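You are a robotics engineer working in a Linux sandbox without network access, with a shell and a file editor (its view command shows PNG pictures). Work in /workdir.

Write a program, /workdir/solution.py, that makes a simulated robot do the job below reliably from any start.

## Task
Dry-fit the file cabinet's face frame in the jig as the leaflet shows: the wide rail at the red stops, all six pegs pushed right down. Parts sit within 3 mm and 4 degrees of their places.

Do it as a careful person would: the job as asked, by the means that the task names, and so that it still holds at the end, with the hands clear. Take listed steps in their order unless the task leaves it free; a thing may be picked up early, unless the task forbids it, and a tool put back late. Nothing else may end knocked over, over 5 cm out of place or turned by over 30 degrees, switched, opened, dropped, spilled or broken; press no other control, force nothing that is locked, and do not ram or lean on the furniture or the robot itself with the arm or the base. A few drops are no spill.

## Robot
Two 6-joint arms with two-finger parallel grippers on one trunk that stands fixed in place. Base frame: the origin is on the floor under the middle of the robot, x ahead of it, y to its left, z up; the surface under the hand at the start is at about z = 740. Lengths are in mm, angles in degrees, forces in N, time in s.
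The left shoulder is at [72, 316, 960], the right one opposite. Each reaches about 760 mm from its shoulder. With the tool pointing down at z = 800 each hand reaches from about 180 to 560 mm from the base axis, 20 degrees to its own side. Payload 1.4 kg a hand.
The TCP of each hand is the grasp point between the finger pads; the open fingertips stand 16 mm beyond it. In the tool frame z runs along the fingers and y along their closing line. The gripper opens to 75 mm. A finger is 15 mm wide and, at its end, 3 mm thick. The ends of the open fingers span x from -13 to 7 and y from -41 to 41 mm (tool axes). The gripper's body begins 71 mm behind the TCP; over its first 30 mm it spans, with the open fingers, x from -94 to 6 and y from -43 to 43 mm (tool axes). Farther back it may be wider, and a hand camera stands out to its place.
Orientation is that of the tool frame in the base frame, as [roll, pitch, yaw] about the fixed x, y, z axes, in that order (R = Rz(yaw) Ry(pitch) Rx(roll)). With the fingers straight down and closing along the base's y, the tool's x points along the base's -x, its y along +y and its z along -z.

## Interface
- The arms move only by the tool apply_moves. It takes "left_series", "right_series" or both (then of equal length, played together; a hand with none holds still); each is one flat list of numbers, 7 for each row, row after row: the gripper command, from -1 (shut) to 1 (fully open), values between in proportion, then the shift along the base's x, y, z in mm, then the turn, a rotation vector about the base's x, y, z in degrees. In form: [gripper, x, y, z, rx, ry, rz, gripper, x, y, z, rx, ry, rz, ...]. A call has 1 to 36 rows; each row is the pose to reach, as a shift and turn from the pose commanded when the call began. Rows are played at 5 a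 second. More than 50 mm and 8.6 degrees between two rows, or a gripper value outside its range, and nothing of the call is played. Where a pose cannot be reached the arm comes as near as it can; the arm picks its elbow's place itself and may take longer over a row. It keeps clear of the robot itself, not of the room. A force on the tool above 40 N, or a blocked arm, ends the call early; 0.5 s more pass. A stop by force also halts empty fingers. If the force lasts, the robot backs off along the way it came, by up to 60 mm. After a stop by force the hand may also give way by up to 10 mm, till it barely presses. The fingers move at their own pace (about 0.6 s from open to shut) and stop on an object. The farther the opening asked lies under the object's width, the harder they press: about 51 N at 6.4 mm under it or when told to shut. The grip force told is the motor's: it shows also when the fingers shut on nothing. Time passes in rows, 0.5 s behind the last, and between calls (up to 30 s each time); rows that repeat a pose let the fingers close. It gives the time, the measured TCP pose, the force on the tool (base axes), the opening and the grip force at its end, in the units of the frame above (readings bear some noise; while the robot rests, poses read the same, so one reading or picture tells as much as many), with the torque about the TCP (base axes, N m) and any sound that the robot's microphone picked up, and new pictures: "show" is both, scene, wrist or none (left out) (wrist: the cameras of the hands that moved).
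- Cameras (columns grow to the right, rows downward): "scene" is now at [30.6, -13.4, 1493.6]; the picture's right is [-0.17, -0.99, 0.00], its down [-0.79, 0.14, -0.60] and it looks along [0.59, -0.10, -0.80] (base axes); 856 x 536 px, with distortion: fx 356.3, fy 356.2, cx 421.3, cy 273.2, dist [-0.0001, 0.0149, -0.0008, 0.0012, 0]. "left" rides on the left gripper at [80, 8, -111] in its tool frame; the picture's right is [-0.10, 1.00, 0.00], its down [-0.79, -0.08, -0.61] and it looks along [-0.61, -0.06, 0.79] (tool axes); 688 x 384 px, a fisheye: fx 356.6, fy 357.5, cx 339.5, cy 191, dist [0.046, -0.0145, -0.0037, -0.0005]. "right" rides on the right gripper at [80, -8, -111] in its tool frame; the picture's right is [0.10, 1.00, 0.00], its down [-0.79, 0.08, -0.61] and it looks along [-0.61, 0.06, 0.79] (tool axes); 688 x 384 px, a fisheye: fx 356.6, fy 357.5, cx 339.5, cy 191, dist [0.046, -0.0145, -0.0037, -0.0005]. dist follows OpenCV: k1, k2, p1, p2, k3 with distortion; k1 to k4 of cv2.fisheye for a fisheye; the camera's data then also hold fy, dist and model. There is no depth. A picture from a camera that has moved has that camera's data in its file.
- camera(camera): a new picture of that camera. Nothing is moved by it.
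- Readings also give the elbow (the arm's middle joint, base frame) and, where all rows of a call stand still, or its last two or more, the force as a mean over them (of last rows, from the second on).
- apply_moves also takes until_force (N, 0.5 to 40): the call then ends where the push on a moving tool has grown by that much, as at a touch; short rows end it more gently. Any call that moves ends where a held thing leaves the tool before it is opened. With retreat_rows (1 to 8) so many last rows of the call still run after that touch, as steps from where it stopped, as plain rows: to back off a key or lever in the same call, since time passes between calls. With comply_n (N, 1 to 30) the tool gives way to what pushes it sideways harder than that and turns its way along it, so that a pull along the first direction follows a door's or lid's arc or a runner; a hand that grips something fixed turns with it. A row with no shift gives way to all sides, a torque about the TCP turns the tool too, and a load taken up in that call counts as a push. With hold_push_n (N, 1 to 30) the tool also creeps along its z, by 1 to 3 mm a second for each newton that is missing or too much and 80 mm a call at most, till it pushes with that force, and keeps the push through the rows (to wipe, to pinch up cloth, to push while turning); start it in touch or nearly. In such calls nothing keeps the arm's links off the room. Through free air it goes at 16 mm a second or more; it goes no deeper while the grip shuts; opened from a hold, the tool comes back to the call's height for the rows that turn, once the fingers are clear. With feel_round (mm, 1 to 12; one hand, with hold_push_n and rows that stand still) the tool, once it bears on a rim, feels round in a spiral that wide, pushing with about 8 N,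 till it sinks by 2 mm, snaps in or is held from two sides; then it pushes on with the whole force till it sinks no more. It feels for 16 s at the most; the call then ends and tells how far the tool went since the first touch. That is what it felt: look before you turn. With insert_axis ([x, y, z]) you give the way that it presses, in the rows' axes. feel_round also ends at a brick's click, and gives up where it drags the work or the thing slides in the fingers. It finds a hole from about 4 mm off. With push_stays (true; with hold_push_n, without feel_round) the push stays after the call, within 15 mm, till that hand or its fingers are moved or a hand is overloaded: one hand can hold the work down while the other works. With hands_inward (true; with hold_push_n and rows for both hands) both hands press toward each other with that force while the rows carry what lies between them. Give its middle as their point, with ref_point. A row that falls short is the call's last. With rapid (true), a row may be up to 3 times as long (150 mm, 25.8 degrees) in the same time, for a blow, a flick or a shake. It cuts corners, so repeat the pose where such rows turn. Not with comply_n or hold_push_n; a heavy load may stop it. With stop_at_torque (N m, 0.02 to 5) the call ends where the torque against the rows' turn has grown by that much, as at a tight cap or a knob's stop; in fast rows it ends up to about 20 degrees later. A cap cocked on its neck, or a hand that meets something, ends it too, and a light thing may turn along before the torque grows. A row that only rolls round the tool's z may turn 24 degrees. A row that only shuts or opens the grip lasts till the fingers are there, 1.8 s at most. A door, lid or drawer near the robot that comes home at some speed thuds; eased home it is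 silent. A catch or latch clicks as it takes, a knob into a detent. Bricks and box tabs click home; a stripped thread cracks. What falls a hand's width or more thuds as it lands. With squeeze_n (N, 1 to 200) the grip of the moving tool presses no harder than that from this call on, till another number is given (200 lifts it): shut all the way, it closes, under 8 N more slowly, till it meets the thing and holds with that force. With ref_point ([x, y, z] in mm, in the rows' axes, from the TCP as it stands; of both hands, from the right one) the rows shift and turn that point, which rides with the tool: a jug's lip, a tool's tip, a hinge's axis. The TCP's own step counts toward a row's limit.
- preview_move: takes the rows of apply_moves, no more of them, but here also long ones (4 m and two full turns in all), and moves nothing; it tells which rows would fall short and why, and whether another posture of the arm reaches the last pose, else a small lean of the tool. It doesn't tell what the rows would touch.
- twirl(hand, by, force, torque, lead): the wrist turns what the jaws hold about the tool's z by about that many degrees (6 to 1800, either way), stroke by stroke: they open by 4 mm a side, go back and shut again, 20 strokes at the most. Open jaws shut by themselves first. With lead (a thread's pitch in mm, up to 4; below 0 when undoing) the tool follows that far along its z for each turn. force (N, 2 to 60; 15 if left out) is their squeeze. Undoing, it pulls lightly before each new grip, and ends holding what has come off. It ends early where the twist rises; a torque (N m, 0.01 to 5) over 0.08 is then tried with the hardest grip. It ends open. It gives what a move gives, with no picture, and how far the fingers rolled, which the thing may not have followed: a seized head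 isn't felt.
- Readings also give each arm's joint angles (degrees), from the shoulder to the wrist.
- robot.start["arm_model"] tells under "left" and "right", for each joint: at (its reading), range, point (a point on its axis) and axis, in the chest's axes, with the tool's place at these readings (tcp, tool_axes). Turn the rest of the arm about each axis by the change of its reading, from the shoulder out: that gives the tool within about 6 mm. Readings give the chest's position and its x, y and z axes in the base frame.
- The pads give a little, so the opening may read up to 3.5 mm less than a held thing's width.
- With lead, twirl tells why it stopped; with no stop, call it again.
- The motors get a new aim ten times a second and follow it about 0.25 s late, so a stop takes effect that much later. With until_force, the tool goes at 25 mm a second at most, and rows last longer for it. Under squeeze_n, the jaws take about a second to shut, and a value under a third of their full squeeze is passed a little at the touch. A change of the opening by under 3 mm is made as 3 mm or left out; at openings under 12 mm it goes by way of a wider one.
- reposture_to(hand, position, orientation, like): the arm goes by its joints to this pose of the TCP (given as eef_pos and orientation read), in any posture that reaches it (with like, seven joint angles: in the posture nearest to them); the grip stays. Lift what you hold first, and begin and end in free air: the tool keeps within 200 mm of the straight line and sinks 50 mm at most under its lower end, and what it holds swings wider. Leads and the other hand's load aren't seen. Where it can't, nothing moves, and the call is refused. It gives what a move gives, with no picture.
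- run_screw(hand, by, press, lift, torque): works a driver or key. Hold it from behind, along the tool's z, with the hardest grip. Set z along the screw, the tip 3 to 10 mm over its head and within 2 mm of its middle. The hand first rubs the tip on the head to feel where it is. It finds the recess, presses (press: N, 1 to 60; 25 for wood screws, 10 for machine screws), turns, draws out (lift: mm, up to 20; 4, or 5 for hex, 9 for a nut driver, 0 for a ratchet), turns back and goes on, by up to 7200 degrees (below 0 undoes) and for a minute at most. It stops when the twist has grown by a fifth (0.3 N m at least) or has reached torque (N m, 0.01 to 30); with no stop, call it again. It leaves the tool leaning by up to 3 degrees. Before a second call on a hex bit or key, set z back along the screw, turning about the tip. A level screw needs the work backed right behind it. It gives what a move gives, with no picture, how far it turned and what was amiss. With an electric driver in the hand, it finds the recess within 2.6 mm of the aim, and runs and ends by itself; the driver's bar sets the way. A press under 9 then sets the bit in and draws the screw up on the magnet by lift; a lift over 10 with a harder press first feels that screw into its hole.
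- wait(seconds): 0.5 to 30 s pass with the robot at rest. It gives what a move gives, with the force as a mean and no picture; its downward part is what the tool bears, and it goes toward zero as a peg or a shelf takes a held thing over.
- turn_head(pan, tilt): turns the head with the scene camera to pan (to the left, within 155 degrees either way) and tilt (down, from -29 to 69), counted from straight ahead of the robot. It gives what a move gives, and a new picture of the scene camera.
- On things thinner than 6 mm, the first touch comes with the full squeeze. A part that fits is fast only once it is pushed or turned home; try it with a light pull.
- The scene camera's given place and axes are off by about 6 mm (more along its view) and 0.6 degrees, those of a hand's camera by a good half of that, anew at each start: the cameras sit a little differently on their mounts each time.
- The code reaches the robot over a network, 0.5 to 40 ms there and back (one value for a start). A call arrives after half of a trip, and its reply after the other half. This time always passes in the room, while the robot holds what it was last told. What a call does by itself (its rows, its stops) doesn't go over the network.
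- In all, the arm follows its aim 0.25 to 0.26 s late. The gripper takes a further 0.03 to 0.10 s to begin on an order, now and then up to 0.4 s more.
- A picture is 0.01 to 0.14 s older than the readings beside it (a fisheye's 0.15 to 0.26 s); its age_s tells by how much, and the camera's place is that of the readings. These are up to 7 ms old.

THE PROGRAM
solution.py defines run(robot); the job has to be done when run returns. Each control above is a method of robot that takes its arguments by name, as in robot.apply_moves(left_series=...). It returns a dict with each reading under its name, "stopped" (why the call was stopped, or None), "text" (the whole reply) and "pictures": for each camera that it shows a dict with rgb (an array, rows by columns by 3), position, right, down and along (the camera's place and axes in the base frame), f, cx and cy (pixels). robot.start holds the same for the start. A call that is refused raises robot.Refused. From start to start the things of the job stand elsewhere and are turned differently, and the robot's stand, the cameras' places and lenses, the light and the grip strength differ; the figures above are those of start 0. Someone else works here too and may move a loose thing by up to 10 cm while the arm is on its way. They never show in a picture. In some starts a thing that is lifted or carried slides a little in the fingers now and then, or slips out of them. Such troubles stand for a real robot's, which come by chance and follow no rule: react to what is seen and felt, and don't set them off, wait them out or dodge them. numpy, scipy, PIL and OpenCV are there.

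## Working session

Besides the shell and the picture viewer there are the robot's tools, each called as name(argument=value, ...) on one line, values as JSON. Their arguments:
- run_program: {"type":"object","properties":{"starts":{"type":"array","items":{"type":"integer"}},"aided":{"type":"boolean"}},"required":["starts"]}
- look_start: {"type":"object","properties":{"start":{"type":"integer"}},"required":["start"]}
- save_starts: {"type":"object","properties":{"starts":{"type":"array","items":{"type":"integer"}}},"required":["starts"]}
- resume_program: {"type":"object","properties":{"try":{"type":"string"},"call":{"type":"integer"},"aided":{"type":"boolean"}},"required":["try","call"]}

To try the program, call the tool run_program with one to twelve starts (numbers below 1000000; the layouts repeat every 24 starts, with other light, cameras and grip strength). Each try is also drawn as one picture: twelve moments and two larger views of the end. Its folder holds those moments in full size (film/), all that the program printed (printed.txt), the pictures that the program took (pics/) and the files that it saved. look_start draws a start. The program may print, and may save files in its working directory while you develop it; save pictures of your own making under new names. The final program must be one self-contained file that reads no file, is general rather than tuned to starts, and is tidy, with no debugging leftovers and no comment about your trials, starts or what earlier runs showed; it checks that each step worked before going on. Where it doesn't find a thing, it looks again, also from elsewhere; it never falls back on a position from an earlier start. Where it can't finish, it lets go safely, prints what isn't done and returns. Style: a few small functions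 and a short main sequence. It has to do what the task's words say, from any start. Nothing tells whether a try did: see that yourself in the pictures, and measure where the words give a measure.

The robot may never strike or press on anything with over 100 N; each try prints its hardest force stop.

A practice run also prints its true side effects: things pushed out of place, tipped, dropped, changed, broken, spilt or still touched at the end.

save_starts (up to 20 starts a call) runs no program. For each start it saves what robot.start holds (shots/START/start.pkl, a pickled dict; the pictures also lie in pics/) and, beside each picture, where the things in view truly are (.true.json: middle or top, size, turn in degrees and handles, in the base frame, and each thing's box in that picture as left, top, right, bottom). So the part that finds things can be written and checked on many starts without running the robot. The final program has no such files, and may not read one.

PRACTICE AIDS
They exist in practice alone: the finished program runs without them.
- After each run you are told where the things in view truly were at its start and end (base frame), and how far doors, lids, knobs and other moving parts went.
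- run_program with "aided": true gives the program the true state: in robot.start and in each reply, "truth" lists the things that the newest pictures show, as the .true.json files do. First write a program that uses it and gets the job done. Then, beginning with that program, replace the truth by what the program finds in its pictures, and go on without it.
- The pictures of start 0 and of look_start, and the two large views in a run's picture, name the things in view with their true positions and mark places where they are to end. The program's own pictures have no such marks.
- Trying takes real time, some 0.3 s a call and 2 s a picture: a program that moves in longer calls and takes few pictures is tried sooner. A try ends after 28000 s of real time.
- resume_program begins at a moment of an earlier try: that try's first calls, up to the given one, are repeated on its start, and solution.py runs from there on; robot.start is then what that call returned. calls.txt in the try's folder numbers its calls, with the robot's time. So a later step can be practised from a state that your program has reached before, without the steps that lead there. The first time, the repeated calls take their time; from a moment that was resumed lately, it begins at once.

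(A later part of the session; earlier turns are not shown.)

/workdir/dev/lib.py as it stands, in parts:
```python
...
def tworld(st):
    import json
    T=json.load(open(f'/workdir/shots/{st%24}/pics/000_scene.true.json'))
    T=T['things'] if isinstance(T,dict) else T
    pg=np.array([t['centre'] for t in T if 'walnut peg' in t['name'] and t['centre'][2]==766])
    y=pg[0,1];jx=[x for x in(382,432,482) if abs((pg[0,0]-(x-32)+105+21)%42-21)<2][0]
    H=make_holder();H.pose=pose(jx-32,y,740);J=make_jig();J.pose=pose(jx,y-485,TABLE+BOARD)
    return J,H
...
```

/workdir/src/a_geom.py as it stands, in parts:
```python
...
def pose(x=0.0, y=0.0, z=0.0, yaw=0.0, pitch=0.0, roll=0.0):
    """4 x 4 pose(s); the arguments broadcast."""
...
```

```bash
cd /workdir; cat src/e_hand.py src/f_bench.py dev/lib.py solution.py
```

```text
# ---------------------------------------------------------------- one arm

# How far the readings may be off: joints, the arm's stand, the tool's seat, and a rest that fades as the arm moves.
DOUBT = np.repeat([2.0, 2.0, 12.0, 1.0, 2.0, 0.6, 1.5, 0.25], 3)
FREE, CARRYING, CAREFUL = (32, 5), (18, 3.5), (5, 1.5)


class Hand:
    """An arm. Poses are true ones, as the cameras see them; `read` and `aim` are in the motors' terms."""

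    def __init__(self, robot, name):
        self.robot, self.name, self.side = robot, name, SIDE[name]
        self.error, self.doubt = np.zeros(len(DOUBT)), np.diag(DOUBT ** 2)
        self.mount = self.tint = self.held = self.read = None
        self.note(robot.start)
        self.aim, self.gap = self.read, self.opening

    def effect(self, read):
        """The twist that each of the errors gives to the tool, at one reading or a stack of them."""
        out = np.zeros(read.shape[:-2] + (6, len(DOUBT)))
        out[..., :6] = jacobian(self.side, joint_angles(self.side, read)[0])
        out[..., 6:12] = out[..., 18:] = np.eye(6)
        out[..., :3, 9:12] = np.radians(np.cross(read[..., None, :3, 3] - [60, 300 * self.side, 960], np.eye(3)))
        out[..., :3, 12:15] = out[..., 3:, 15:18] = read[..., :3, :3]
        return out

    def as_read(self, tool):
        """What the motors read when the tool is truly here."""
        return twisted(tool, -self.effect(twisted(tool, -self.effect(tool) @ self.error)) @ self.error)

    def note(self, reply):
        """Take in the readings of a reply."""
        read = pose(*reply[self.name + "_eef_pos"], *reply[self.name + "_orientation"][::-1])
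        if self.read is not None:
            keep = np.ones(len(DOUBT))
            keep[-6:] = np.exp(-0.01 - norm(twist(self.read, read) * [1, 1, 1, 4, 4, 4]) / 300)
            self.error, self.doubt = self.error * keep, self.doubt * np.outer(keep, keep) + np.diag((1 - keep ** 2) * DOUBT ** 2)
        self.read, self.opening = read, reply[self.name + "_gripper_width"]
        self.force = np.array(reply[self.name + "_ft_force"])
        self.pose = twisted(read, self.effect(read) @ self.error)
        if self.held:
            self.held.pose = self.pose @ self.hold

    def slack(self, view):
        """How far the hand, with its camera and its load, may be from where it is thought to be."""
        effect = self.effect(self.read)
        things = [self, view] + [self.held] * bool(self.held)
        return Slack(things, np.linalg.cholesky(effect @ self.doubt @ effect.T))

    def learn(self, slack):
        """A Kalman step on the errors, after a fit has moved the hand."""
        effect = self.effect(self.read)
        before, after = slack.basis @ slack.basis.T, slack.basis @ slack.spread @ slack.basis.T
        gain = self.doubt @ effect.T @ inv(before)
        self.error = self.error + gain @ (twist(self.read, self.pose) - effect @ self.error)
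        self.doubt = self.doubt - gain @ (before - after) @ gain.T

    def picture(self):
        self.note(self.robot.wait(seconds=0.5))
        view = View(self.robot.camera(camera=self.name)["pictures"][self.name])
        if self.mount is None:
            fingers = make_fingers(self.opening, self.read)
            if fit([view], [fingers], [own_slack(fingers, [3, 3, 3, 0.3, 0.3, 0.3])], 2)[fingers][0] < 0.8:
                raise Trouble(f"the {self.name} fingers do not stand out in their picture")
            self.mount = inv(fingers.pose) @ view.pose
        view.pose, view.tint = self.pose @ self.mount, self.tint
        view.mask_gripper(self.pose, self.opening)
        return view

    def play(self, aims, **options):
        """Send one row for each aim; raises Trouble if the robot stops on its own."""
        for first in range(0, len(aims), 34):
            part = np.array(aims[first:first + 34])
            rows = np.c_[np.full(len(part), np.clip(self.gap / 37.5 - 1, -1, 1)), twist(self.aim, part)]
            reply = self.robot.apply_moves(**{self.name + "_series": rows.ravel().tolist()}, **options)
            self.note(reply)
            stop = reply["stopped"] or ("out of reach" in reply["text"] and "a pose is out of reach")
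            self.aim = self.read if stop else part[-1]
            log(self.name[0], len(rows), "lag", twist(part[-1], self.read), "F", self.force, self.opening, stop or "")
            if stop:
                raise Trouble(f"the {self.name} arm stopped: {stop}")

    def move(self, goals, pace=FREE):
        """Go through these poses along straight lines."""
        self.play(in_steps([self.aim] + [self.as_read(goal) for goal in goals], *pace))

    def shift(self, change, pace=CAREFUL):
        """Move the aim by a twist."""
        self.play(in_steps([self.aim, twisted(self.aim, change)], *pace))

    def miss(self, goal):
        return twist(self.pose, goal)

    def reach(self, goal, within=1.0, tries=6):
        """Make up for the joints' friction till the tool is that near the goal."""
        for _ in range(tries):
            if norm(self.miss(goal) * [1, 1, 1, 1.5, 1.5, 1.5]) < within:
                break
            self.shift(self.miss(goal))

    def grip(self, gap):
        self.gap = gap
        self.play([self.aim] * 2)


# ---------------------------------------------------------------- what is on the table

class Bench:
    """The robot's two hands, and the things before it as last seen."""

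    def __init__(self, robot):
        self.robot, self.hands = robot, [Hand(robot, name) for name in SIDE]
        self.plate, self.holder, self.bars, self.pegs = make_plate(), make_holder(), make_bars(), []
        self.jig = self.leaflet = self.head = self.tint = None

    def things(self, *but):
        known = [self.plate, self.jig, self.holder, *self.bars, *self.pegs]
        return [thing for thing in known if thing and thing.pose is not None and thing not in but]

    def picture(self):
        """A picture of the scene camera, without what the arms cover."""
        view = View(self.robot.camera(camera="scene")["pictures"]["scene"])
        if self.jig is None:
            self.jig = find_jig(view, self.plate)
            if self.jig is None:
                raise Trouble("the jig is not in sight")
            self.head, self.tint = view.pose, board_colour(view, self.jig, [self.plate])
        view.pose, view.tint = self.head, self.tint
        for hand in self.hands:
            view.mask_arm(hand)
        return view

    def find_bars(self, view):
        """Check each bar and the holder, and search for those that are not where they were."""
        pieces = self.bars + [self.holder]
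        for piece in pieces:
            if piece.pose is not None and agreement([view], [piece], self.things(piece))[piece][0] < 0.6:
                piece.pose = None
        for piece in pieces:
            if piece.pose is None:
                find_bar(view, piece, self.things())

    def look(self, hand, target=None, sigmas=None, scene=False):
        """Set right, by a hand's camera, where that hand and the things in sight are."""
        views = [hand.picture()] + ([self.picture()] if scene else [])
        slack, things = hand.slack(views[0]), self.things()
        width = np.sqrt(np.trace((slack.basis @ slack.basis.T)[3:, 3:]))
        anchors = [thing for thing in things if thing not in (hand.held, self.plate)]
        fit(views[:1], anchors, [slack], 3 if width > 2 else 1, [hand.held] * bool(hand.held))
        slacks = [slack]
        if target:
            slacks.append(own_slack(target, sigmas))
            fit(views, [target], slacks[1:], 2, self.things(target))
        slacks += [own_slack(thing, [1, 1, 0, 0, 0, 0.2], pose(*thing.pose[:3, 3])) for thing in anchors
                   if thing not in (target, self.jig)]
        shares = fit(views, self.things(self.plate), slacks, 0, [self.plate])
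        hand.learn(slack)
        if hand.held:
            hand.hold = inv(hand.pose) @ hand.held.pose
        if hand.tint is None:
            hand.tint = views[0].tint = board_colour(views[0], self.jig, self.things(self.jig))
        log("look", hand.name, twist(hand.read, hand.pose), {t.name: np.round(s, 2).tolist() for t, s in shares.items() if s[1] > 3})
        show(views, things)
        return shares
import glob,pickle,sys,time,os
for f in sorted(glob.glob('/workdir/src/[a-z]_*.py')): exec(compile(open(f).read(),f,'exec'))
np.set_printoptions(precision=2,suppress=True,linewidth=170)
def save(n,im): cv2.imwrite('/workdir/v/'+n+'.png',im[:,:,::-1] if im.ndim==3 else im)
def overlay(view,bodies,sc=1.,shade=True):
    im=view.rgb.copy()
    if shade: im=(im*(1,1,1)+(1-view.clear[...,None])*(0,0,50)).clip(0,255).astype(np.uint8)
    im=cv2.resize(im,None,fx=sc,fy=sc,interpolation=cv2.INTER_CUBIC)
    for b in bodies:
        P=apply(b.pose,b.edges(view.pose[:3,3])[:,:3]);P=P[view.sees(P,bodies)]
        for u in view.project(P): cv2.circle(im,tuple(np.int32(((u+.5)*sc-.5)*16)),10,(0,255,0),-1,cv2.LINE_AA,4)
    return im
def grid(ims,cols,size=None):
    size=size or ims[0].shape[1::-1];ims=[i if i.shape[1::-1]==tuple(size) else cv2.resize(i,size,interpolation=cv2.INTER_AREA) for i in ims]
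    while len(ims)%cols: ims.append(ims[0]*0)
    return np.vstack([np.hstack(ims[i:i+cols]) for i in range(0,len(ims),cols)])
def shots(run): return pickle.load(open(run+'/log.pkl','rb'))['shots']
def read_pose(r,h): return pose(*r[h+'_eef_pos'],*r[h+'_orientation'][::-1])
def tbodies(truth):
    out=[]
    for t in truth:
        x,y,z=t['centre'];n=t['name']
        if 'maple stile' in n: b=make_stile();b.pose=pose(x,y,740 if z<753 else z-9.5,t['yaw'])
        elif 'maple rail' in n: b=make_rail(n.replace('maple ',''),t['size'][0]);b.pose=pose(x,y,740 if z<753 else z-9.5,t['yaw']+90)
        elif 'walnut peg' in n: b=Peg(pose(x,y,z,t['yaw'],t['tilt']))
        else: continue
        out.append(b)
    return out
def tworld(st):
    import json
    T=json.load(open(f'/workdir/shots/{st%24}/pics/000_scene.true.json'))
    T=T['things'] if isinstance(T,dict) else T
    pg=np.array([t['centre'] for t in T if 'walnut peg' in t['name'] and t['centre'][2]==766])
    y=pg[0,1];jx=[x for x in(382,432,482) if abs((pg[0,0]-(x-32)+105+21)%42-21)<2][0]
    H=make_holder();H.pose=pose(jx-32,y,740);J=make_jig();J.pose=pose(jx,y-485,TABLE+BOARD)
    return J,H
_LOG={'n':0,'f':None}
def log(*a):
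    if _LOG['f'] is None: _LOG['f']=open('log.txt','w') if '/runs/' in os.getcwd() else sys.stdout
    import re
    print(re.sub(r'\[ +','[',re.sub(' +',' ',' '.join(str(np.round(x,2) if isinstance(x,(float,np.floating)) else x) for x in a))),file=_LOG['f'],flush=True)
def show(views,things):
    _LOG['n']+=1;log('   pic',_LOG['n'])
    if '/runs/' in os.getcwd():
        for k,v in enumerate(views): cv2.imwrite(f"o{_LOG['n']:03d}_{k}.jpg",overlay(v,things,1.5)[:,:,::-1])
class Spy:
    """counts calls, keeps truth"""
    def __init__(s,r): s.r=r;s.start=r.start;s.Refused=r.Refused;s.n=0;s.truth=r.start.get('truth');s.text=''
    def __getattr__(s,k):
        def f(**kw):
            s.n+=1;o=getattr(s.r,k)(**kw);s.text=o.get('text','')
            if o.get('truth'): s.truth=o['truth']
            return o
        return f
import sys; sys.path.insert(0,'/workdir/dev')
from lib import *
def jgo(h,goal):
    q0=joint_angles(h.side,h.aim)[0];q1=joint_angles(h.side,h.as_read(goal))[0];n=int(np.abs(q1-q0).max()/3.5+2)
    h.play([joint_frames(h.side,q0+(q1-q0)*k/n)[-1] for k in range(1,n+1)])
class Spy2(Spy):
    def __getattr__(s,k):
        f=Spy.__getattr__(s,k)
        def g(**kw): s.last=f(**kw);return s.last
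        return g
def run(robot):
    robot=Spy2(robot);B=Bench(robot);L,R=B.hands;D=[]
    for h in B.hands: jgo(h,tool_pose(130,540*h.side,1000,70*h.side))
    robot.turn_head(pan=0,tilt=60);v=B.picture();B.find_bars(v);show([v],B.things())
    jgo(L,tool_pose(340,250,930,-10));B.look(L)
    L.grip(0)
    for x,y,hd,t in ((400,60,-30,0),(560,40,-30,30),(350,100,30,0)):
        g=tool_pose(x,y,775,hd,t);jgo(L,raised(g,60));B.look(L);L.move([g],CAREFUL);L.reach(g);B.look(L)
        a=L.aim
        for d in ([0,0,-15,0,0,0],[0,0,-30,0,0,0],[0,0,-50,0,0,0],[10,0,-50,0,0,0],[-10,0,-50,0,0,0],[0,10,-50,0,0,0],[0,-10,-50,0,0,0],[0,0,-50,0,0,4],[0,0,-50,0,0,-4],[0,0,-70,0,0,0]):
            L.play(in_steps([L.aim,twisted(a,np.array(d,float))],5,2));L.note(robot.wait(seconds=1));r=robot.last
            D.append((L.aim,L.read,r['left_mean force'],r['left_moment']));log('P',L.pose[:3,3],r['left_mean force'],r['left_moment'])
        B.look(L);L.move([g],CAREFUL)
        L.play([L.aim]*25,hold_push_n=12);log(robot.text[:300].replace('\n',' '),robot.text[-500:].replace('\n',' '));log(L.pose[:3,3])
        L.play([L.aim]);log(L.pose[:3,3]);L.shift(np.array([0,0,20.,0,0,0]));log(L.pose[:3,3]);L.shift(np.array([0,0,40.,0,0,0]));L.aim=L.read
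    L.move([tool_pose(330,330,900,-100,0)]);L.move([tool_pose(330,330,900,-140,0)]);log(robot.text[:400].replace('\n',' '),robot.text[-500:].replace('\n',' '));log([k for k in robot.last if not k.startswith(('left','right'))])
    pickle.dump(D,open('D.pkl','wb'))
```

```bash
cd /workdir; ls runs runs/011_start0 start0/pics; cat runs/011_start0/log.txt | head -120; cat shots/0/pics/000_scene.true.json | head -c 5000
```

```text
runs:
002_start1
004_start0
005_start0
006_start0
007_start0
008_start0
009_start0
009_start1
009_start10
009_start11
009_start2
009_start3
009_start4
009_start5
009_start6
009_start7
009_start8
009_start9
010_start0
011_start0

runs/011_start0:
D.pkl
calls.txt
film
film.png
log.txt
o001_0.jpg
o002_0.jpg
o003_0.jpg
o004_0.jpg
o005_0.jpg
o006_0.jpg
o007_0.jpg
o008_0.jpg
o009_0.jpg
o010_0.jpg
o011_0.jpg
pics
printed.txt
solution.py

start0/pics:
000_left.json
000_left.png
000_right.json
000_right.png
000_scene.json
000_scene.png
l 15 lag [0.3 1.9 -0.8 0.2 0.25 -0.1 ] F [2.3 6.9 3.4] 75.0 
r 17 lag [-0.1 0.1 -0.1 0.12 0.26 0.3 ] F [-0.6 2.6 -1. ] 75.0 
 pic 1
l 25 lag [-0.7 2.3 1.8 -0.31 -0.05 -0.1 ] F [-4.4 -0.2 -1. ] 75.0 
look left [1.88 9.28 0.69 1.8 -4.47 -0.48] {'jig': [0.96, 203.17], 'holder': [0.82, 87.9], 'stile': [0.86, 152.96], 'wide rail': [0.75, 45.13], 'narrow rail': [0.94, 16.4]}
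 pic 2
l 2 lag [-0.7 1.9 0. 0.02 0.1 0.1 ] F [0.1 -0.1 0.3] 0.0 
l 13 lag [0.74 1.8 1.28 0.1 -0.4 -0.15] F [-5.2 3.2 -0.8] 0.0 
look left [0.18 2.77 -4.18 0.25 -4.72 -0.66] {'jig': [0.9, 127.59], 'stile': [0.95, 109.26], 'wide rail': [0.91, 21.32], 'narrow rail': [0.95, 13.31]}
 pic 3
l 11 lag [0.05 0.32 2.72 0.25 -0.1 0.01] F [-2.5 1.4 0.8] 0.0 
l 1 lag [0.63 0.11 2.35 0.35 -0.23 0.05] F [-1.5 0.5 1.2] 0.0 
look left [-0.62 3.06 -4.33 0.31 -4.73 -0.77] {'jig': [0.93, 86.22], 'stile': [0.99, 90.25], 'narrow rail': [1.0, 9.62]}
 pic 4
l 4 lag [1.53 -0.99 9.15 0.25 -0.41 0.05] F [1.3 -1.2 4.2] 0.0 
P [399.75 58.64 766.69] [0.8, -0.79, 3.78] [0.07, 0.01, 0.0]
l 4 lag [1.63 -0.89 23.75 0.25 -0.41 0.05] F [-0.9 -0.1 10.4] 0.0 
P [399.97 58.96 766.3 ] [-1.45, 0.56, 8.41] [0.09, -0.06, 0.01]
l 5 lag [1.03 -1.49 43.25 0.25 -0.41 0.05] F [-4. 2.4 16.6] 0.0 
P [399.28 58.34 765.89] [-1.86, 1.32, 16.82] [0.05, -0.16, -0.01]
l 3 lag [-7.17 -0.69 43.85 0.92 1.17 0.06] F [-11. 4.2 17.3] 0.0 
P [400.92 59.03 766.08] [-5.61, 2.14, 16.37] [-0.02, -0.36, 0.01]
l 5 lag [9.83 -1.89 43.45 -0.78 -1.43 -0.12] F [3.5 0. 16.3] 0.0 
P [398.27 57.75 766.12] [2.39, 0.67, 16.21] [0.01, 0.05, -0.07]
l 3 lag [2.13 -9.39 43.25 -0.88 -0.8 0.1 ] F [-6.5 2.1 17.6] 0.0 
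P [400.58 60.24 765.99] [-3.76, 0.23, 16.56] [0.11, -0.22, 0.0]
l 5 lag [0.53 7.01 43.85 0.86 0.86 -0.05] F [-3.2 4.8 16. ] 0.0 
P [398.79 56.74 766.03] [-3.4, 4.97, 15.74] [-0.17, -0.26, -0.01]
l 3 lag [1.53 -1.09 43.75 0.54 -0.07 -1.06] F [1.5 -0.4 16.7] 0.0 
P [399.7 58.57 766.07] [1.53, -1.01, 16.42] [0.18, -0.08, -0.09]
l 4 lag [0.43 -2.39 43.45 -0.28 0.27 0.7 ] F [-4.6 2. 16. ] 0.0 
P [398.9 57.27 765.93] [-2.79, 2.34, 15.86] [-0.11, -0.21, 0.08]
l 5 lag [1.43 -1.99 63.25 -0.19 0.42 -0.9 ] F [2.2 -1.4 22.8] 0.0 
P [399.71 57.97 765.48] [-0.4, -0.05, 23.25] [0.02, -0.31, -0.14]
look left [-1.01 3.31 -2.83 0.22 -4.69 -0.88] {'jig': [0.93, 88.1], 'stile': [0.9, 62.97], 'narrow rail': [0.97, 10.28]}
 pic 5
l 15 lag [-2.27 -0.14 -5.19 -0.05 0.65 -0.46] F [2.2 0. -1.2] 0.0 
l 25 lag [-3.07 -0.84 -7.19 -0.2 0.39 -0.56] F [1.3 0. 14.1] 0.0 
time_s: 71.6 left_eef_pos: [397.9, 55.9, 770.5] left_orientation: [-177.1, -4.2, 150.2] left_ft_force: [1.3, 0.0, 14.1] left_mean force: [0.79, -0.37, 11.43] left_moment: [-0.04, -0.22, -0.07] left_gripper_width: 0.0 left_grip_force: 37.1 left_joint angles: [34.1, 57.7, 0.0, 68.0, 58.2, 86.8, 4.3] l , 999.9] right_orientation: [-179.8, -0.1, 110.3] right_ft_force: [0.1, 0.4, -0.4] right_mean force: [-0.04, 0.33, -0.15] right_moment: [-0.02, 0.04, 0.04] right_gripper_width: 75.0 right_grip_force: 0.0 right_joint angles: [-73.1, 5.0, 0.0, 94.8, 80.2, 90.2, -3.3] right_elbow: [73.0, -341.1, 1223.0] left joints allow a turn about the tool's z of: [120.0, -110.0] chest position: [-0.1, -0.1, 959.9] chest axes: [[1.0, 0.0, 0.0002], [0.0, 1.0, 0.0], [-0.0002, 0.0, 1.0]] head pan, tilt: [0.0, 60.0]
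[396.95 59.2 767.66]
l 1 lag [-3.07 -0.84 -7.19 -0.2 0.39 -0.56] F [-0.2 0.2 13.7] 0.0 
[396.96 59.2 767.65]
l 5 lag [-2.67 -0.74 -26.19 -0.3 0.21 -0.47] F [8.3 -4.5 5.2] 0.0 
[397.38 59.29 768.7 ]
l 9 lag [-5.67 1.16 -49.29 -0. 0.73 -0.26] F [-0.4 0. -1.8] 0.0 
l 7 lag [2.35 -1.3 8.82 -0.17 -0.63 0.45] F [-4.2 2.7 -0.1] 0.0 
look left [-3.01 2.23 4.04 0.62 -4.41 0.38] {'jig': [0.93, 189.68], 'stile': [0.97, 52.21], 'narrow rail': [0.95, 23.64]}
 pic 6
l 12 lag [1.79 -2.4 10.67 -0.25 -0.81 0.59] F [-7. 3.8 1.9] 0.0 
l 3 lag [0.62 -2.77 8.77 -0.15 -0.85 0.67] F [-8.7 3.4 1.2] 0.0 
l 1 lag [1.76 -2.37 8.24 -0.02 -0.88 0.67] F [-13.8 5.6 2.1] 0.0 
l 1 lag [3.59 -2.45 9.21 0.09 -1. 0.57] F [2.1 -1.3 0.4] 0.0 
l 1 lag [1.61 -0.14 4.6 0.05 -0.46 0.44] F [2. -0.7 -0.3] 0.0 
l 2 lag [1.41 -0.92 4.12 0.02 -0.5 0.13] F [13.4 -5.6 -2.8] 0.0 
l 1 lag [1.21 -0.59 3.07 0.05 -0.57 0.27] F [12. -5.2 -2. ] 0.0 
look left [-2.12 4.72 4.1 0.65 -4.27 0.44] {'jig': [0.93, 181.48], 'stile': [0.98, 16.79], 'narrow rail': [0.9, 22.28]}
 pic 7
l 4 lag [2.71 -1.39 11.77 -0.19 -1.01 0.27] F [-1.3 0.6 1.7] 0.0 
P [561.29 41.45 768.32] [-1.05, 0.55, 1.61] [0.0, 0.0, 0.02]
l 4 lag [2.91 -1.09 26.27 -0.19 -1.01 0.27] F [-3.5 1.9 6.9] 0.0 
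P [561.51 41.65 767.81] [-3.08, 1.82, 6.7] [0.04, 0.0, 0.03]
l 5 lag [3.01 -1.29 45.87 -0.14 -0.92 0.37] F [-7.4 4. 14.3] 0.0 
P [561.62 41.43 767.28] [-6.93, 3.77, 13.0] [0.04, -0.05, 0.01]
l 3 lag [-5.69 -0.19 46.27 0.55 0.52 0.42] F [-10.9 5.2 14.4] 0.0 
P [563.07 42.53 767.3 ] [-9.86, 4.38, 14.0] [0.12, -0.11, 0.06]
l 5 lag [11.71 -2.19 45.77 -0.94 -2.54 0.22] F [0.5 1.7 13. ] 0.0 
P [560.16 40.56 767.14] [-3.4, 2.7, 12.43] [0.0, -0.03, -0.08]
l 3 lag [3.91 -9.09 45.37 -1.14 -1.63 0.2 ] F [-9.8 3.9 13.1] 0.0 
P [562.75 43.66 766.95] [-9.17, 3.33, 12.32] [0.07, -0.16, 0.04]
l 5 lag [2.21 6.51 45.97 0.7 -0.7 0.68] F [-10.3 7.2 13.4] 0.0 
P [560.99 39.01 767.16] [-9.42, 6.51, 12.99] [-0.06, -0.09, -0.09]
l 3 lag [3.21 -0.49 45.77 -0.2 -0.98 -0.17] F [-4.7 2.1 12.6] 0.0 
P [562.04 42.03 767.07] [-3.98, 1.88, 12.7] [0.11, 0.02, -0.03]
l 4 lag [4.21 -1.09 45.97 -0.38 -1.03 0.93] F [-7.6 3.1 12. ] 0.0 
P [563.09 41.63 767.01] [-7.1, 3.46, 12.57] [0.1, -0.06, 0.06]
l 5 lag [3.21 -2.59 65.17 -0.41 -0.66 0.19] F [-17.4 9.7 19.2] 0.0 
P [562.27 40.12 766.4 ] [-11.93, 6.52, 20.23] [0.01, -0.08, -0.05]
look left [-1.9 4.92 6.31 0.53 -4.41 0.46] {'jig': [0.92, 180.65], 'stile': [0.94, 12.23], 'narrow rail': [0.9, 22.09]}
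 pic 8
l 15 lag [0.68 0.41 1.47 -0.24 -0.2 0.18] F [6.8 -3.2 -0.6] 0.0 
l 25 lag [10.28 -6.79 -4.53 1.05 1.94 0.23] F [-8.8 6. 13.4] 0.0 
time_s: 128.3 left_eef_pos: [572.2, 28.4, 764.2] left_orientation: [-177.0, 24.2, 151.2] left_ft_force: [-8.8, 6.0, 13.4] left_mean force: [-15.11, 8.37, 9.49] left_moment: [0.03, -0.01, -0.05] left_gripper_width: 0.0 left_grip_force: 37.6 left_joint angles: [27.0, 72.8, 0.0, 39.3, 43.8, 86.2, -1.7] 99.8] right_orientation: [-179.8, -0.2, 110.2] right_ft_force: [0.7, -0.3, -0.4] right_mean force: [0.0, 0.37, -0.04] right_moment: [0.0, 0.02, 0.02] right_gripper_width: 75.0 right_grip_force: 0.2 right_joint angles: [-73.1, 5.1, 0.0, 94.8, 80.2, 90.2, -3.3] right_elbow: [73.0, -341.1, 1223.0] left joints allow a turn about the tool's z of: [120.0, -120.0] chest position: [-0.3, 0.0, 959.9] chest axes: [[1.0, 0.0, 0.0004], [0.0, 1.0, -0.0001], [-0.0004, 0.0001, 1.0]] head pan, tilt: [0.0, 60.0]
[570.14 33.07 769.72]
l 1 lag [10.28 -6.79 -4.53 1.05 1.94 0.23] F [-10.1 5.3 13.3] 0.0 
[570.15 33.07 769.7 ]
l 5 lag [10.28 -6.49 -23.43 0.97 1.99 0.18] F [0.3 0. 6.5] 0.0 
[570.16 33.36 770.78]
l 9 lag [20.18 -12.59 -46.93 -0.06 -0.07 0.13] F [-12. 5.9 0.2] 0.0 
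l 19 lag [3.7 -1.12 3.1 0.53 -0.32 -0.12] F [3.6 -0.9 -0.8] 0.0 
look left [0.8 5.21 -2.86 0.78 -4.85 -0.61] {'jig': [0.92, 90.71], 'holder': [0.73, 39.73], 'stile': [0.99, 122.22], 'wide rail': [0.97, 52.51]}
 pic 9
l 12 lag [1.77 -1.93 7.15 0.48 -0.39 0.08] F [-1.1 1. 1.1] 0.0 
l 2 lag [1.87 -1.79 7.82 0.91 -0.56 0.28] F [-0.2 -0.4 0.2] 0.0 
l 1 lag [1.33 -1.88 7.13 0.72 -0.41 0.21] F [4.5 -1.9 -0.3] 0.0 
l 1 lag [0.55 -1.4 6.35 0.7 -0.28 0.09] F [2.5 -2.4 -1.1] 0.0 
l 1 lag [-0.13 -1.43 5.47 0.63 -0.07 -0.03] F [-1.4 -0.8 0. ] 0.0 
l 1 lag [-0.22 -1.76 4.77 0.58 -0.08 -0.24] F [0.9 -0.6 -0.1] 0.0 
look left [-0.07 5.88 -3.43 0.89 -4.82 -0.66] {'jig': [0.86, 88.38], 'holder': [0.9, 34.06], 'stile': [0.99, 75.03], 'wide rail': [0.95, 38.54]}
 pic 10
l 4 lag [1.38 -2.66 11.87 0.34 -0.46 -0.21] F [-0.5 0.6 4.9] 0.0 
P [350.38 98.72 766.4 ] [-1.01, 0.51, 5.15] [0.09, -0.08, -0.02]
l 4 lag [0.68 -3.86 26.67 0.34 -0.46 -0.41] F [-3.6 2.9 12.7] 0.0 
P [349.97 98. 766.38] [-2.56, 1.94, 11.66] [0.15, -0.22, 0.0]
l 5 lag [0.88 -3.86 46.47 -0.19 0.04 -0.29] F [-5.9 4.8 22.1] 0.0 
P [349.94 97.67 765.96] [-5.7, 5.19, 22.32] [0.18, -0.55, 0.06]
l 3 lag [-6.72 -3.06 47.57 -0.27 2.32 -0. ] F [-0.3 1.9 21. ] 0.0 
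P [351.55 98. 766.06] [-2.92, 3.03, 21.34] [0.25, -0.35, 0.1]
l 5 lag [10.78 -3.56 46.77 -1.54 -0.41 0.14] F [2.9 5. 23.1] 0.0 
P [349.89 98.16 766.36] [1.6, 4.83, 22.94] [0.08, -0.3, 0.02]
l 3 lag [2.58 -11.56 46.67 -2.2 0.12 0.28] F [-3.3 2.1 20.7] 0.0 
P [351.67 100.16 766.15] [-3.55, 1.86, 21.44] [0.23, -0.33, 0.05]
l 5 lag [1.28 4.94 47.07 0.16 1.41 0.01] F [-2.7 7.8 23.4] 0.0 
P [350.4 96.57 766.11] [-1.98, 7.57, 22.81] [-0.03, -0.43, 0.02]
l 3 lag [1.78 -4.06 46.77 -0.65 1.05 -0.81] F [-4.8 5.3 21.2] 0.0 
P [350.88 97.62 766.07] [-2.0, 3.71, 22.41] [0.22, -0.37, -0.04]
l 4 lag [0.98 -3.76 46.97 -1.04 1.08 0.64] F [-5.3 5.4 21.6] 0.0 
P [350.23 97.68 766.08] [-2.36, 4.54, 21.33] [0.06, -0.34, 0.12]
l 5 lag [0.18 -3.16 64.17 -1.05 1.74 -1.4 ] F [-2.9 5.8 31.4] 0.0 
P [349.21 98.55 763.22] [-3.0, 5.48, 31.48] [0.23, -0.58, -0.04]
look left [2.1 6.88 -1.25 0.69 -4.88 -0.58] {'jig': [0.9, 83.17], 'holder': [0.9, 29.92], 'stile': [0.98, 71.27], 'wide rail': [0.88, 27.62]}
{"time_s": 0.0, "things": [{"name": "maple stile", "centre": [537.0, 233.0, 750.0], "size": [490.0, 38.0, 19.0], "yaw": -177.0, "tilt": 0, "foot_top_z": [740.0, 759.0], "box": [270, 225, 291, 403]}, {"name": "maple stile", "centre": [533.0, -415.0, 750.0], "size": [490.0, 38.0, 19.0], "yaw": -2.0, "tilt": 0, "foot_top_z": [740.0, 759.0], "box": [504, 201, 583, 358]}, {"name": "wide maple rail", "centre": [478.0, 313.0, 749.0], "size": [50.0, 400.0, 19.0], "yaw": -91.0, "tilt": 0, "foot_top_z": [740.0, 759.0], "box": [214, 256, 266, 417]}, {"name": "narrow maple rail", "centre": [465.0, -501.0, 749.0], "size": [38.0, 400.0, 19.0], "yaw": -90.0, "tilt": 0, "foot_top_z": [740.0, 759.0], "box": [543, 225, 627, 360]}, {"name": "narrow maple rail", "centre": [482.0, -604.0, 749.0], "size": [38.0, 400.0, 19.0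], "yaw": -78.0, "tilt": 0, "foot_top_z": [740.0, 759.0], "box": [562, 219, 682, 343]}, {"name": "walnut peg", "centre": [365.0, 429.0, 760.0], "size": [12.0, 12.0, 40.0], "yaw": 2.0, "tilt": 0, "foot_top_z": [740.0, 780.0], "box": [169, 373, 181, 385]}, {"name": "walnut peg", "centre": [387.0, 405.0, 766.0], "size": [12.0, 12.0, 40.0], "yaw": -90.0, "tilt": 0, "foot_top_z": [746.0, 786.0], "box": [183, 360, 196, 371]}, {"name": "walnut peg", "centre": [429.0, 405.0, 766.0], "size": [12.0, 12.0, 40.0], "yaw": -90.0, "tilt": 0, "foot_top_z": [746.0, 786.0], "box": [188, 342, 200, 352]}, {"name": "walnut peg", "centre": [500.0, 370.0, 760.0], "size": [12.0, 12.0, 40.0], "yaw": 24.0, "tilt": 0, "foot_top_z": [740.0, 780.0], "box": [212, 313, 225, 325]}, {"name": "walnut peg", "centre": [513.0, 405.0, 766.0], "size": [12.0, 12.0, 40.0], "yaw": -90.0, "tilt": 0, "foot_top_z": [746.0, 786.0], "box": [196, 309, 207, 319]}, {"name": "walnut peg", "centre": [555.0, 405.0, 766.0], "size": [12.0, 12.0, 40.0], "yaw": -90.0, "tilt": 0, "foot_top_z": [746.0, 786.0], "box": [199, 293, 211, 304]}]}
```

View /workdir/start0/pics/000_scene.png

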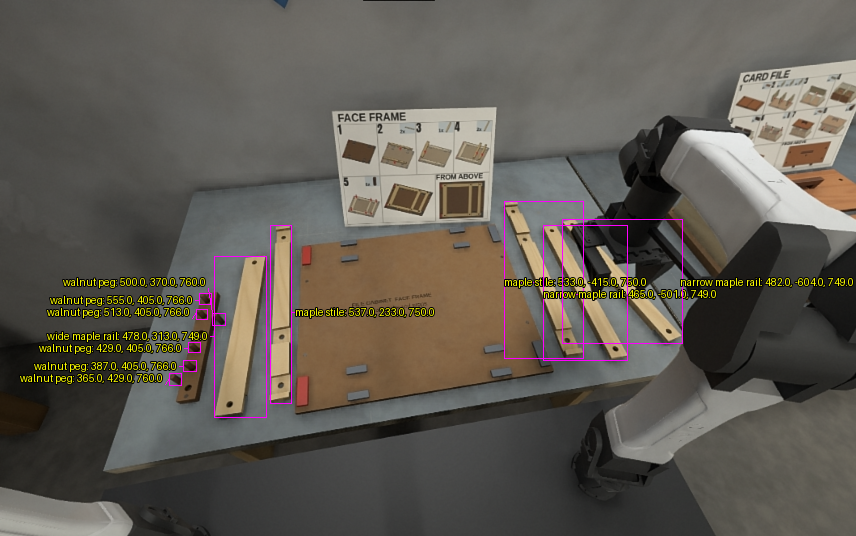

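```bash
cd /workdir; cat > /tmp/l.py <<'E'
import sys; sys.path.insert(0,'/workdir/dev')
from lib import *
import json
for st in range(24):
    J,H=tworld(st);T=json.load(open(f'/workdir/shots/{st}/pics/000_scene.true.json'))['things']
    print(st,J.pose[:2,3],' '.join(f"{t['name'][:1]}{t['name'][-2:]}({t['centre'][0]:.0f},{t['centre'][1]:.0f},{t['yaw']:.0f})" for t in T if 'maple' in t['name']),'| pegs',' '.join(f"({t['centre'][0]:.0f},{t['centre'][1]:.0f}{'L' if t['tilt'] else ''})" for t in T if 'peg' in t['name'] and t['centre'][2]!=766), sum('peg' in t['name'] for t in T))
E
python3 /tmp/l.py; cat /tmp/t8.py
```

```text
0 [482. -80.] mle(537,233,-177) mle(533,-415,-2) wil(478,313,-91) nil(465,-501,-90) nil(482,-604,-78) | pegs (365,429) (500,370) 6
1 [432.  70.] mle(454,391,-2) mle(568,-255,-2) wil(387,477,-87) nil(501,-372,-89) nil(418,-469,-99) | pegs (202,565) 6
2 [432.  20.] mle(445,345,0) mle(432,-300,-2) wil(419,416,-92) nil(462,-397,-89) nil(503,-486,-95) | pegs (242,565) (324,583) (419,466L) 6
3 [382. -30.] mle(507,292,3) mle(463,-356,0) wil(426,378,-91) nil(369,-425,-93) nil(436,-540,-92) | pegs (326,512) 6
4 [482.  70.] mle(481,400,0) mle(554,-267,-2) wil(459,479,-92) nil(480,-338,-92) nil(502,-449,-77) | pegs (315,639) (514,610) 6
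5 [382. -80.] mle(403,243,3) mle(384,-399,-2) wil(453,327,-92) nil(370,-468,-92) nil(413,-584,85) | pegs (176,455) (240,472) 6
6 [382.  20.] mle(438,349,2) mle(422,-314,179) wil(369,425,-89) nil(407,-407,-81) nil(394,-525,-94) | pegs (334,596) (521,505) 6
7 [382.  20.] mle(431,333,1) mle(448,-305,1) wil(414,434,-89) nil(398,-384,-88) nil(381,-495,-105) | pegs (268,576) 6
8 [432.  70.] mle(460,395,0) mle(500,-269,2) wil(446,462,-91) nil(453,-365,-92) nil(513,-438,-91) | pegs (251,628) (333,583) (491,525) 6
9 [432. -80.] mle(490,252,1) mle(433,-418,0) wil(430,325,-90) nil(396,-480,-92) nil(488,-604,-100) | pegs (347,466) (234,391) (445,375) 6
10 [482. -80.] mle(591,246,0) mle(530,-399,-2) wil(488,311,-89) nil(523,-489,-83) nil(576,-606,-87) | pegs (410,471) (477,377) 6
11 [482.  20.] mle(587,342,-3) mle(486,-304,4) wil(544,415,-90) nil(490,-379,-89) nil(474,-476,79) | pegs (280,495) (373,533) (491,473) 6
12 [382.  20.] mle(437,331,1) mle(459,-310,0) wil(376,422,-88) nil(376,-386,-93) nil(388,-492,-97) | pegs (273,554) (250,478) 6
13 [482. 120.] mle(583,431,-2) mle(543,-205,-1) wil(445,524,-88) nil(506,-283,-87) nil(472,-374,-84) | pegs (251,665) 6
14 [482. -80.] mle(513,248,3) mle(509,-418,1) wil(492,334,-92) nil(516,-484,-91) nil(546,-577,-79) | pegs (303,493) (513,476) 6
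15 [432.  70.] mle(486,384,0) mle(477,-251,1) wil(422,462,-92) nil(415,-341,-97) nil(581,-432,-93) | pegs (236,562) (204,627) (407,528) (458,530) 6
16 [482. -80.] mle(671,225,178) mle(546,-407,2) wil(446,328,-95) nil(443,-507,-95) nil(502,-594,88) | pegs (289,444) (466,461) 6
17 [382. -30.] mle(436,293,1) mle(460,-359,1) wil(437,375,-92) nil(384,-433,-90) nil(418,-551,-83) | pegs (160,469) (391,429) 6
18 [432.  70.] mle(482,397,0) mle(529,-243,3) wil(439,459,-90) nil(540,-360,-92) nil(420,-439,-88) | pegs (275,620) (456,526) 6
19 [382. -30.] mle(423,292,2) mle(429,-342,0) wil(380,375,-90) nil(386,-422,-90) nil(388,-525,93) | pegs (223,516) (521,429) 6
20 [482.  70.] mle(486,388,-1) mle(493,-260,-3) wil(497,478,-84) nil(444,-335,-87) nil(499,-432,-90) | pegs (431,612) 6
21 [432. -80.] mle(498,234,-2) mle(453,-407,-1) wil(540,321,-86) nil(437,-476,-90) nil(521,-581,-97) | pegs (333,465) (294,492) 6
22 [482. -30.] mle(519,289,-2) mle(517,-344,1) wil(486,364,-91) nil(479,-424,-91) nil(543,-484,91) | pegs (272,470) (531,423) 6
23 [382. -80.] mle(435,235,0) mle(446,-404,-4) wil(376,316,-87) nil(404,-500,-90) nil(414,-591,-90) | pegs (171,428) 6
import sys;sys.path.insert(0,'/workdir/dev')
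from lib import *
D=pickle.load(open('dev/wfits.pkl','rb'));ims=[]
for st in (0,2,3,5,6,7,8,9,10,11):
    S=shots(f'runs/009_start{st}');J,H=tworld(st);B=tbodies(S[0]['truth'])
    for s in S[1:3]:
        for b in tbodies(s['truth']):
            if all(norm(b.pose[:3,3]-c.pose[:3,3])>5 for c in B): B.append(b)
    K=[J,H,make_plate()]+[b for b in B if b.name!='peg'];TP=[b for b in B if b.name=='peg'];V=[]
    for k in (0,3,1,2):
        v=View(S[k]['pic'])
        if k: d=[d for d in D if d['st']==st and d['k']==k][0];v.pose=d['view'];v.mask_gripper(d['T'],75)
        else: fit([v],K,[own_slack(v,[4,4,6,.4,.4,.4])],2)
        v.tint=board_colour(v,J,K) if k in(0,3) else V[1].tint;V.append(v)
    for VV in (V,V[:1],V[:2],V[2:3]):
        t=time.time();F=find_pegs(VV,K,H.pose@pose(HOLDER_X,0,26),(GRID[...,0]<700)&(GRID[...,1]>-600))
        e=[min(norm(f.pose[:3,3]-p.pose[:3,3]) for p in TP) for f in F]
        print(st,len(VV),len(TP),len(F),np.round(e,1),[f.pose[:3,3].round() for f,x in zip(F,e) if x>5],round(time.time()-t,1))
    if st in(2,5,9):
        for v in V[1:]: ims.append(np.uint8(v.rgb*(.5+.0*v.clear[...,None])+(peg_marks(v)>0)[...,None]*[120,0,120]))
save('a',grid(ims,3,(620,346)))
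```

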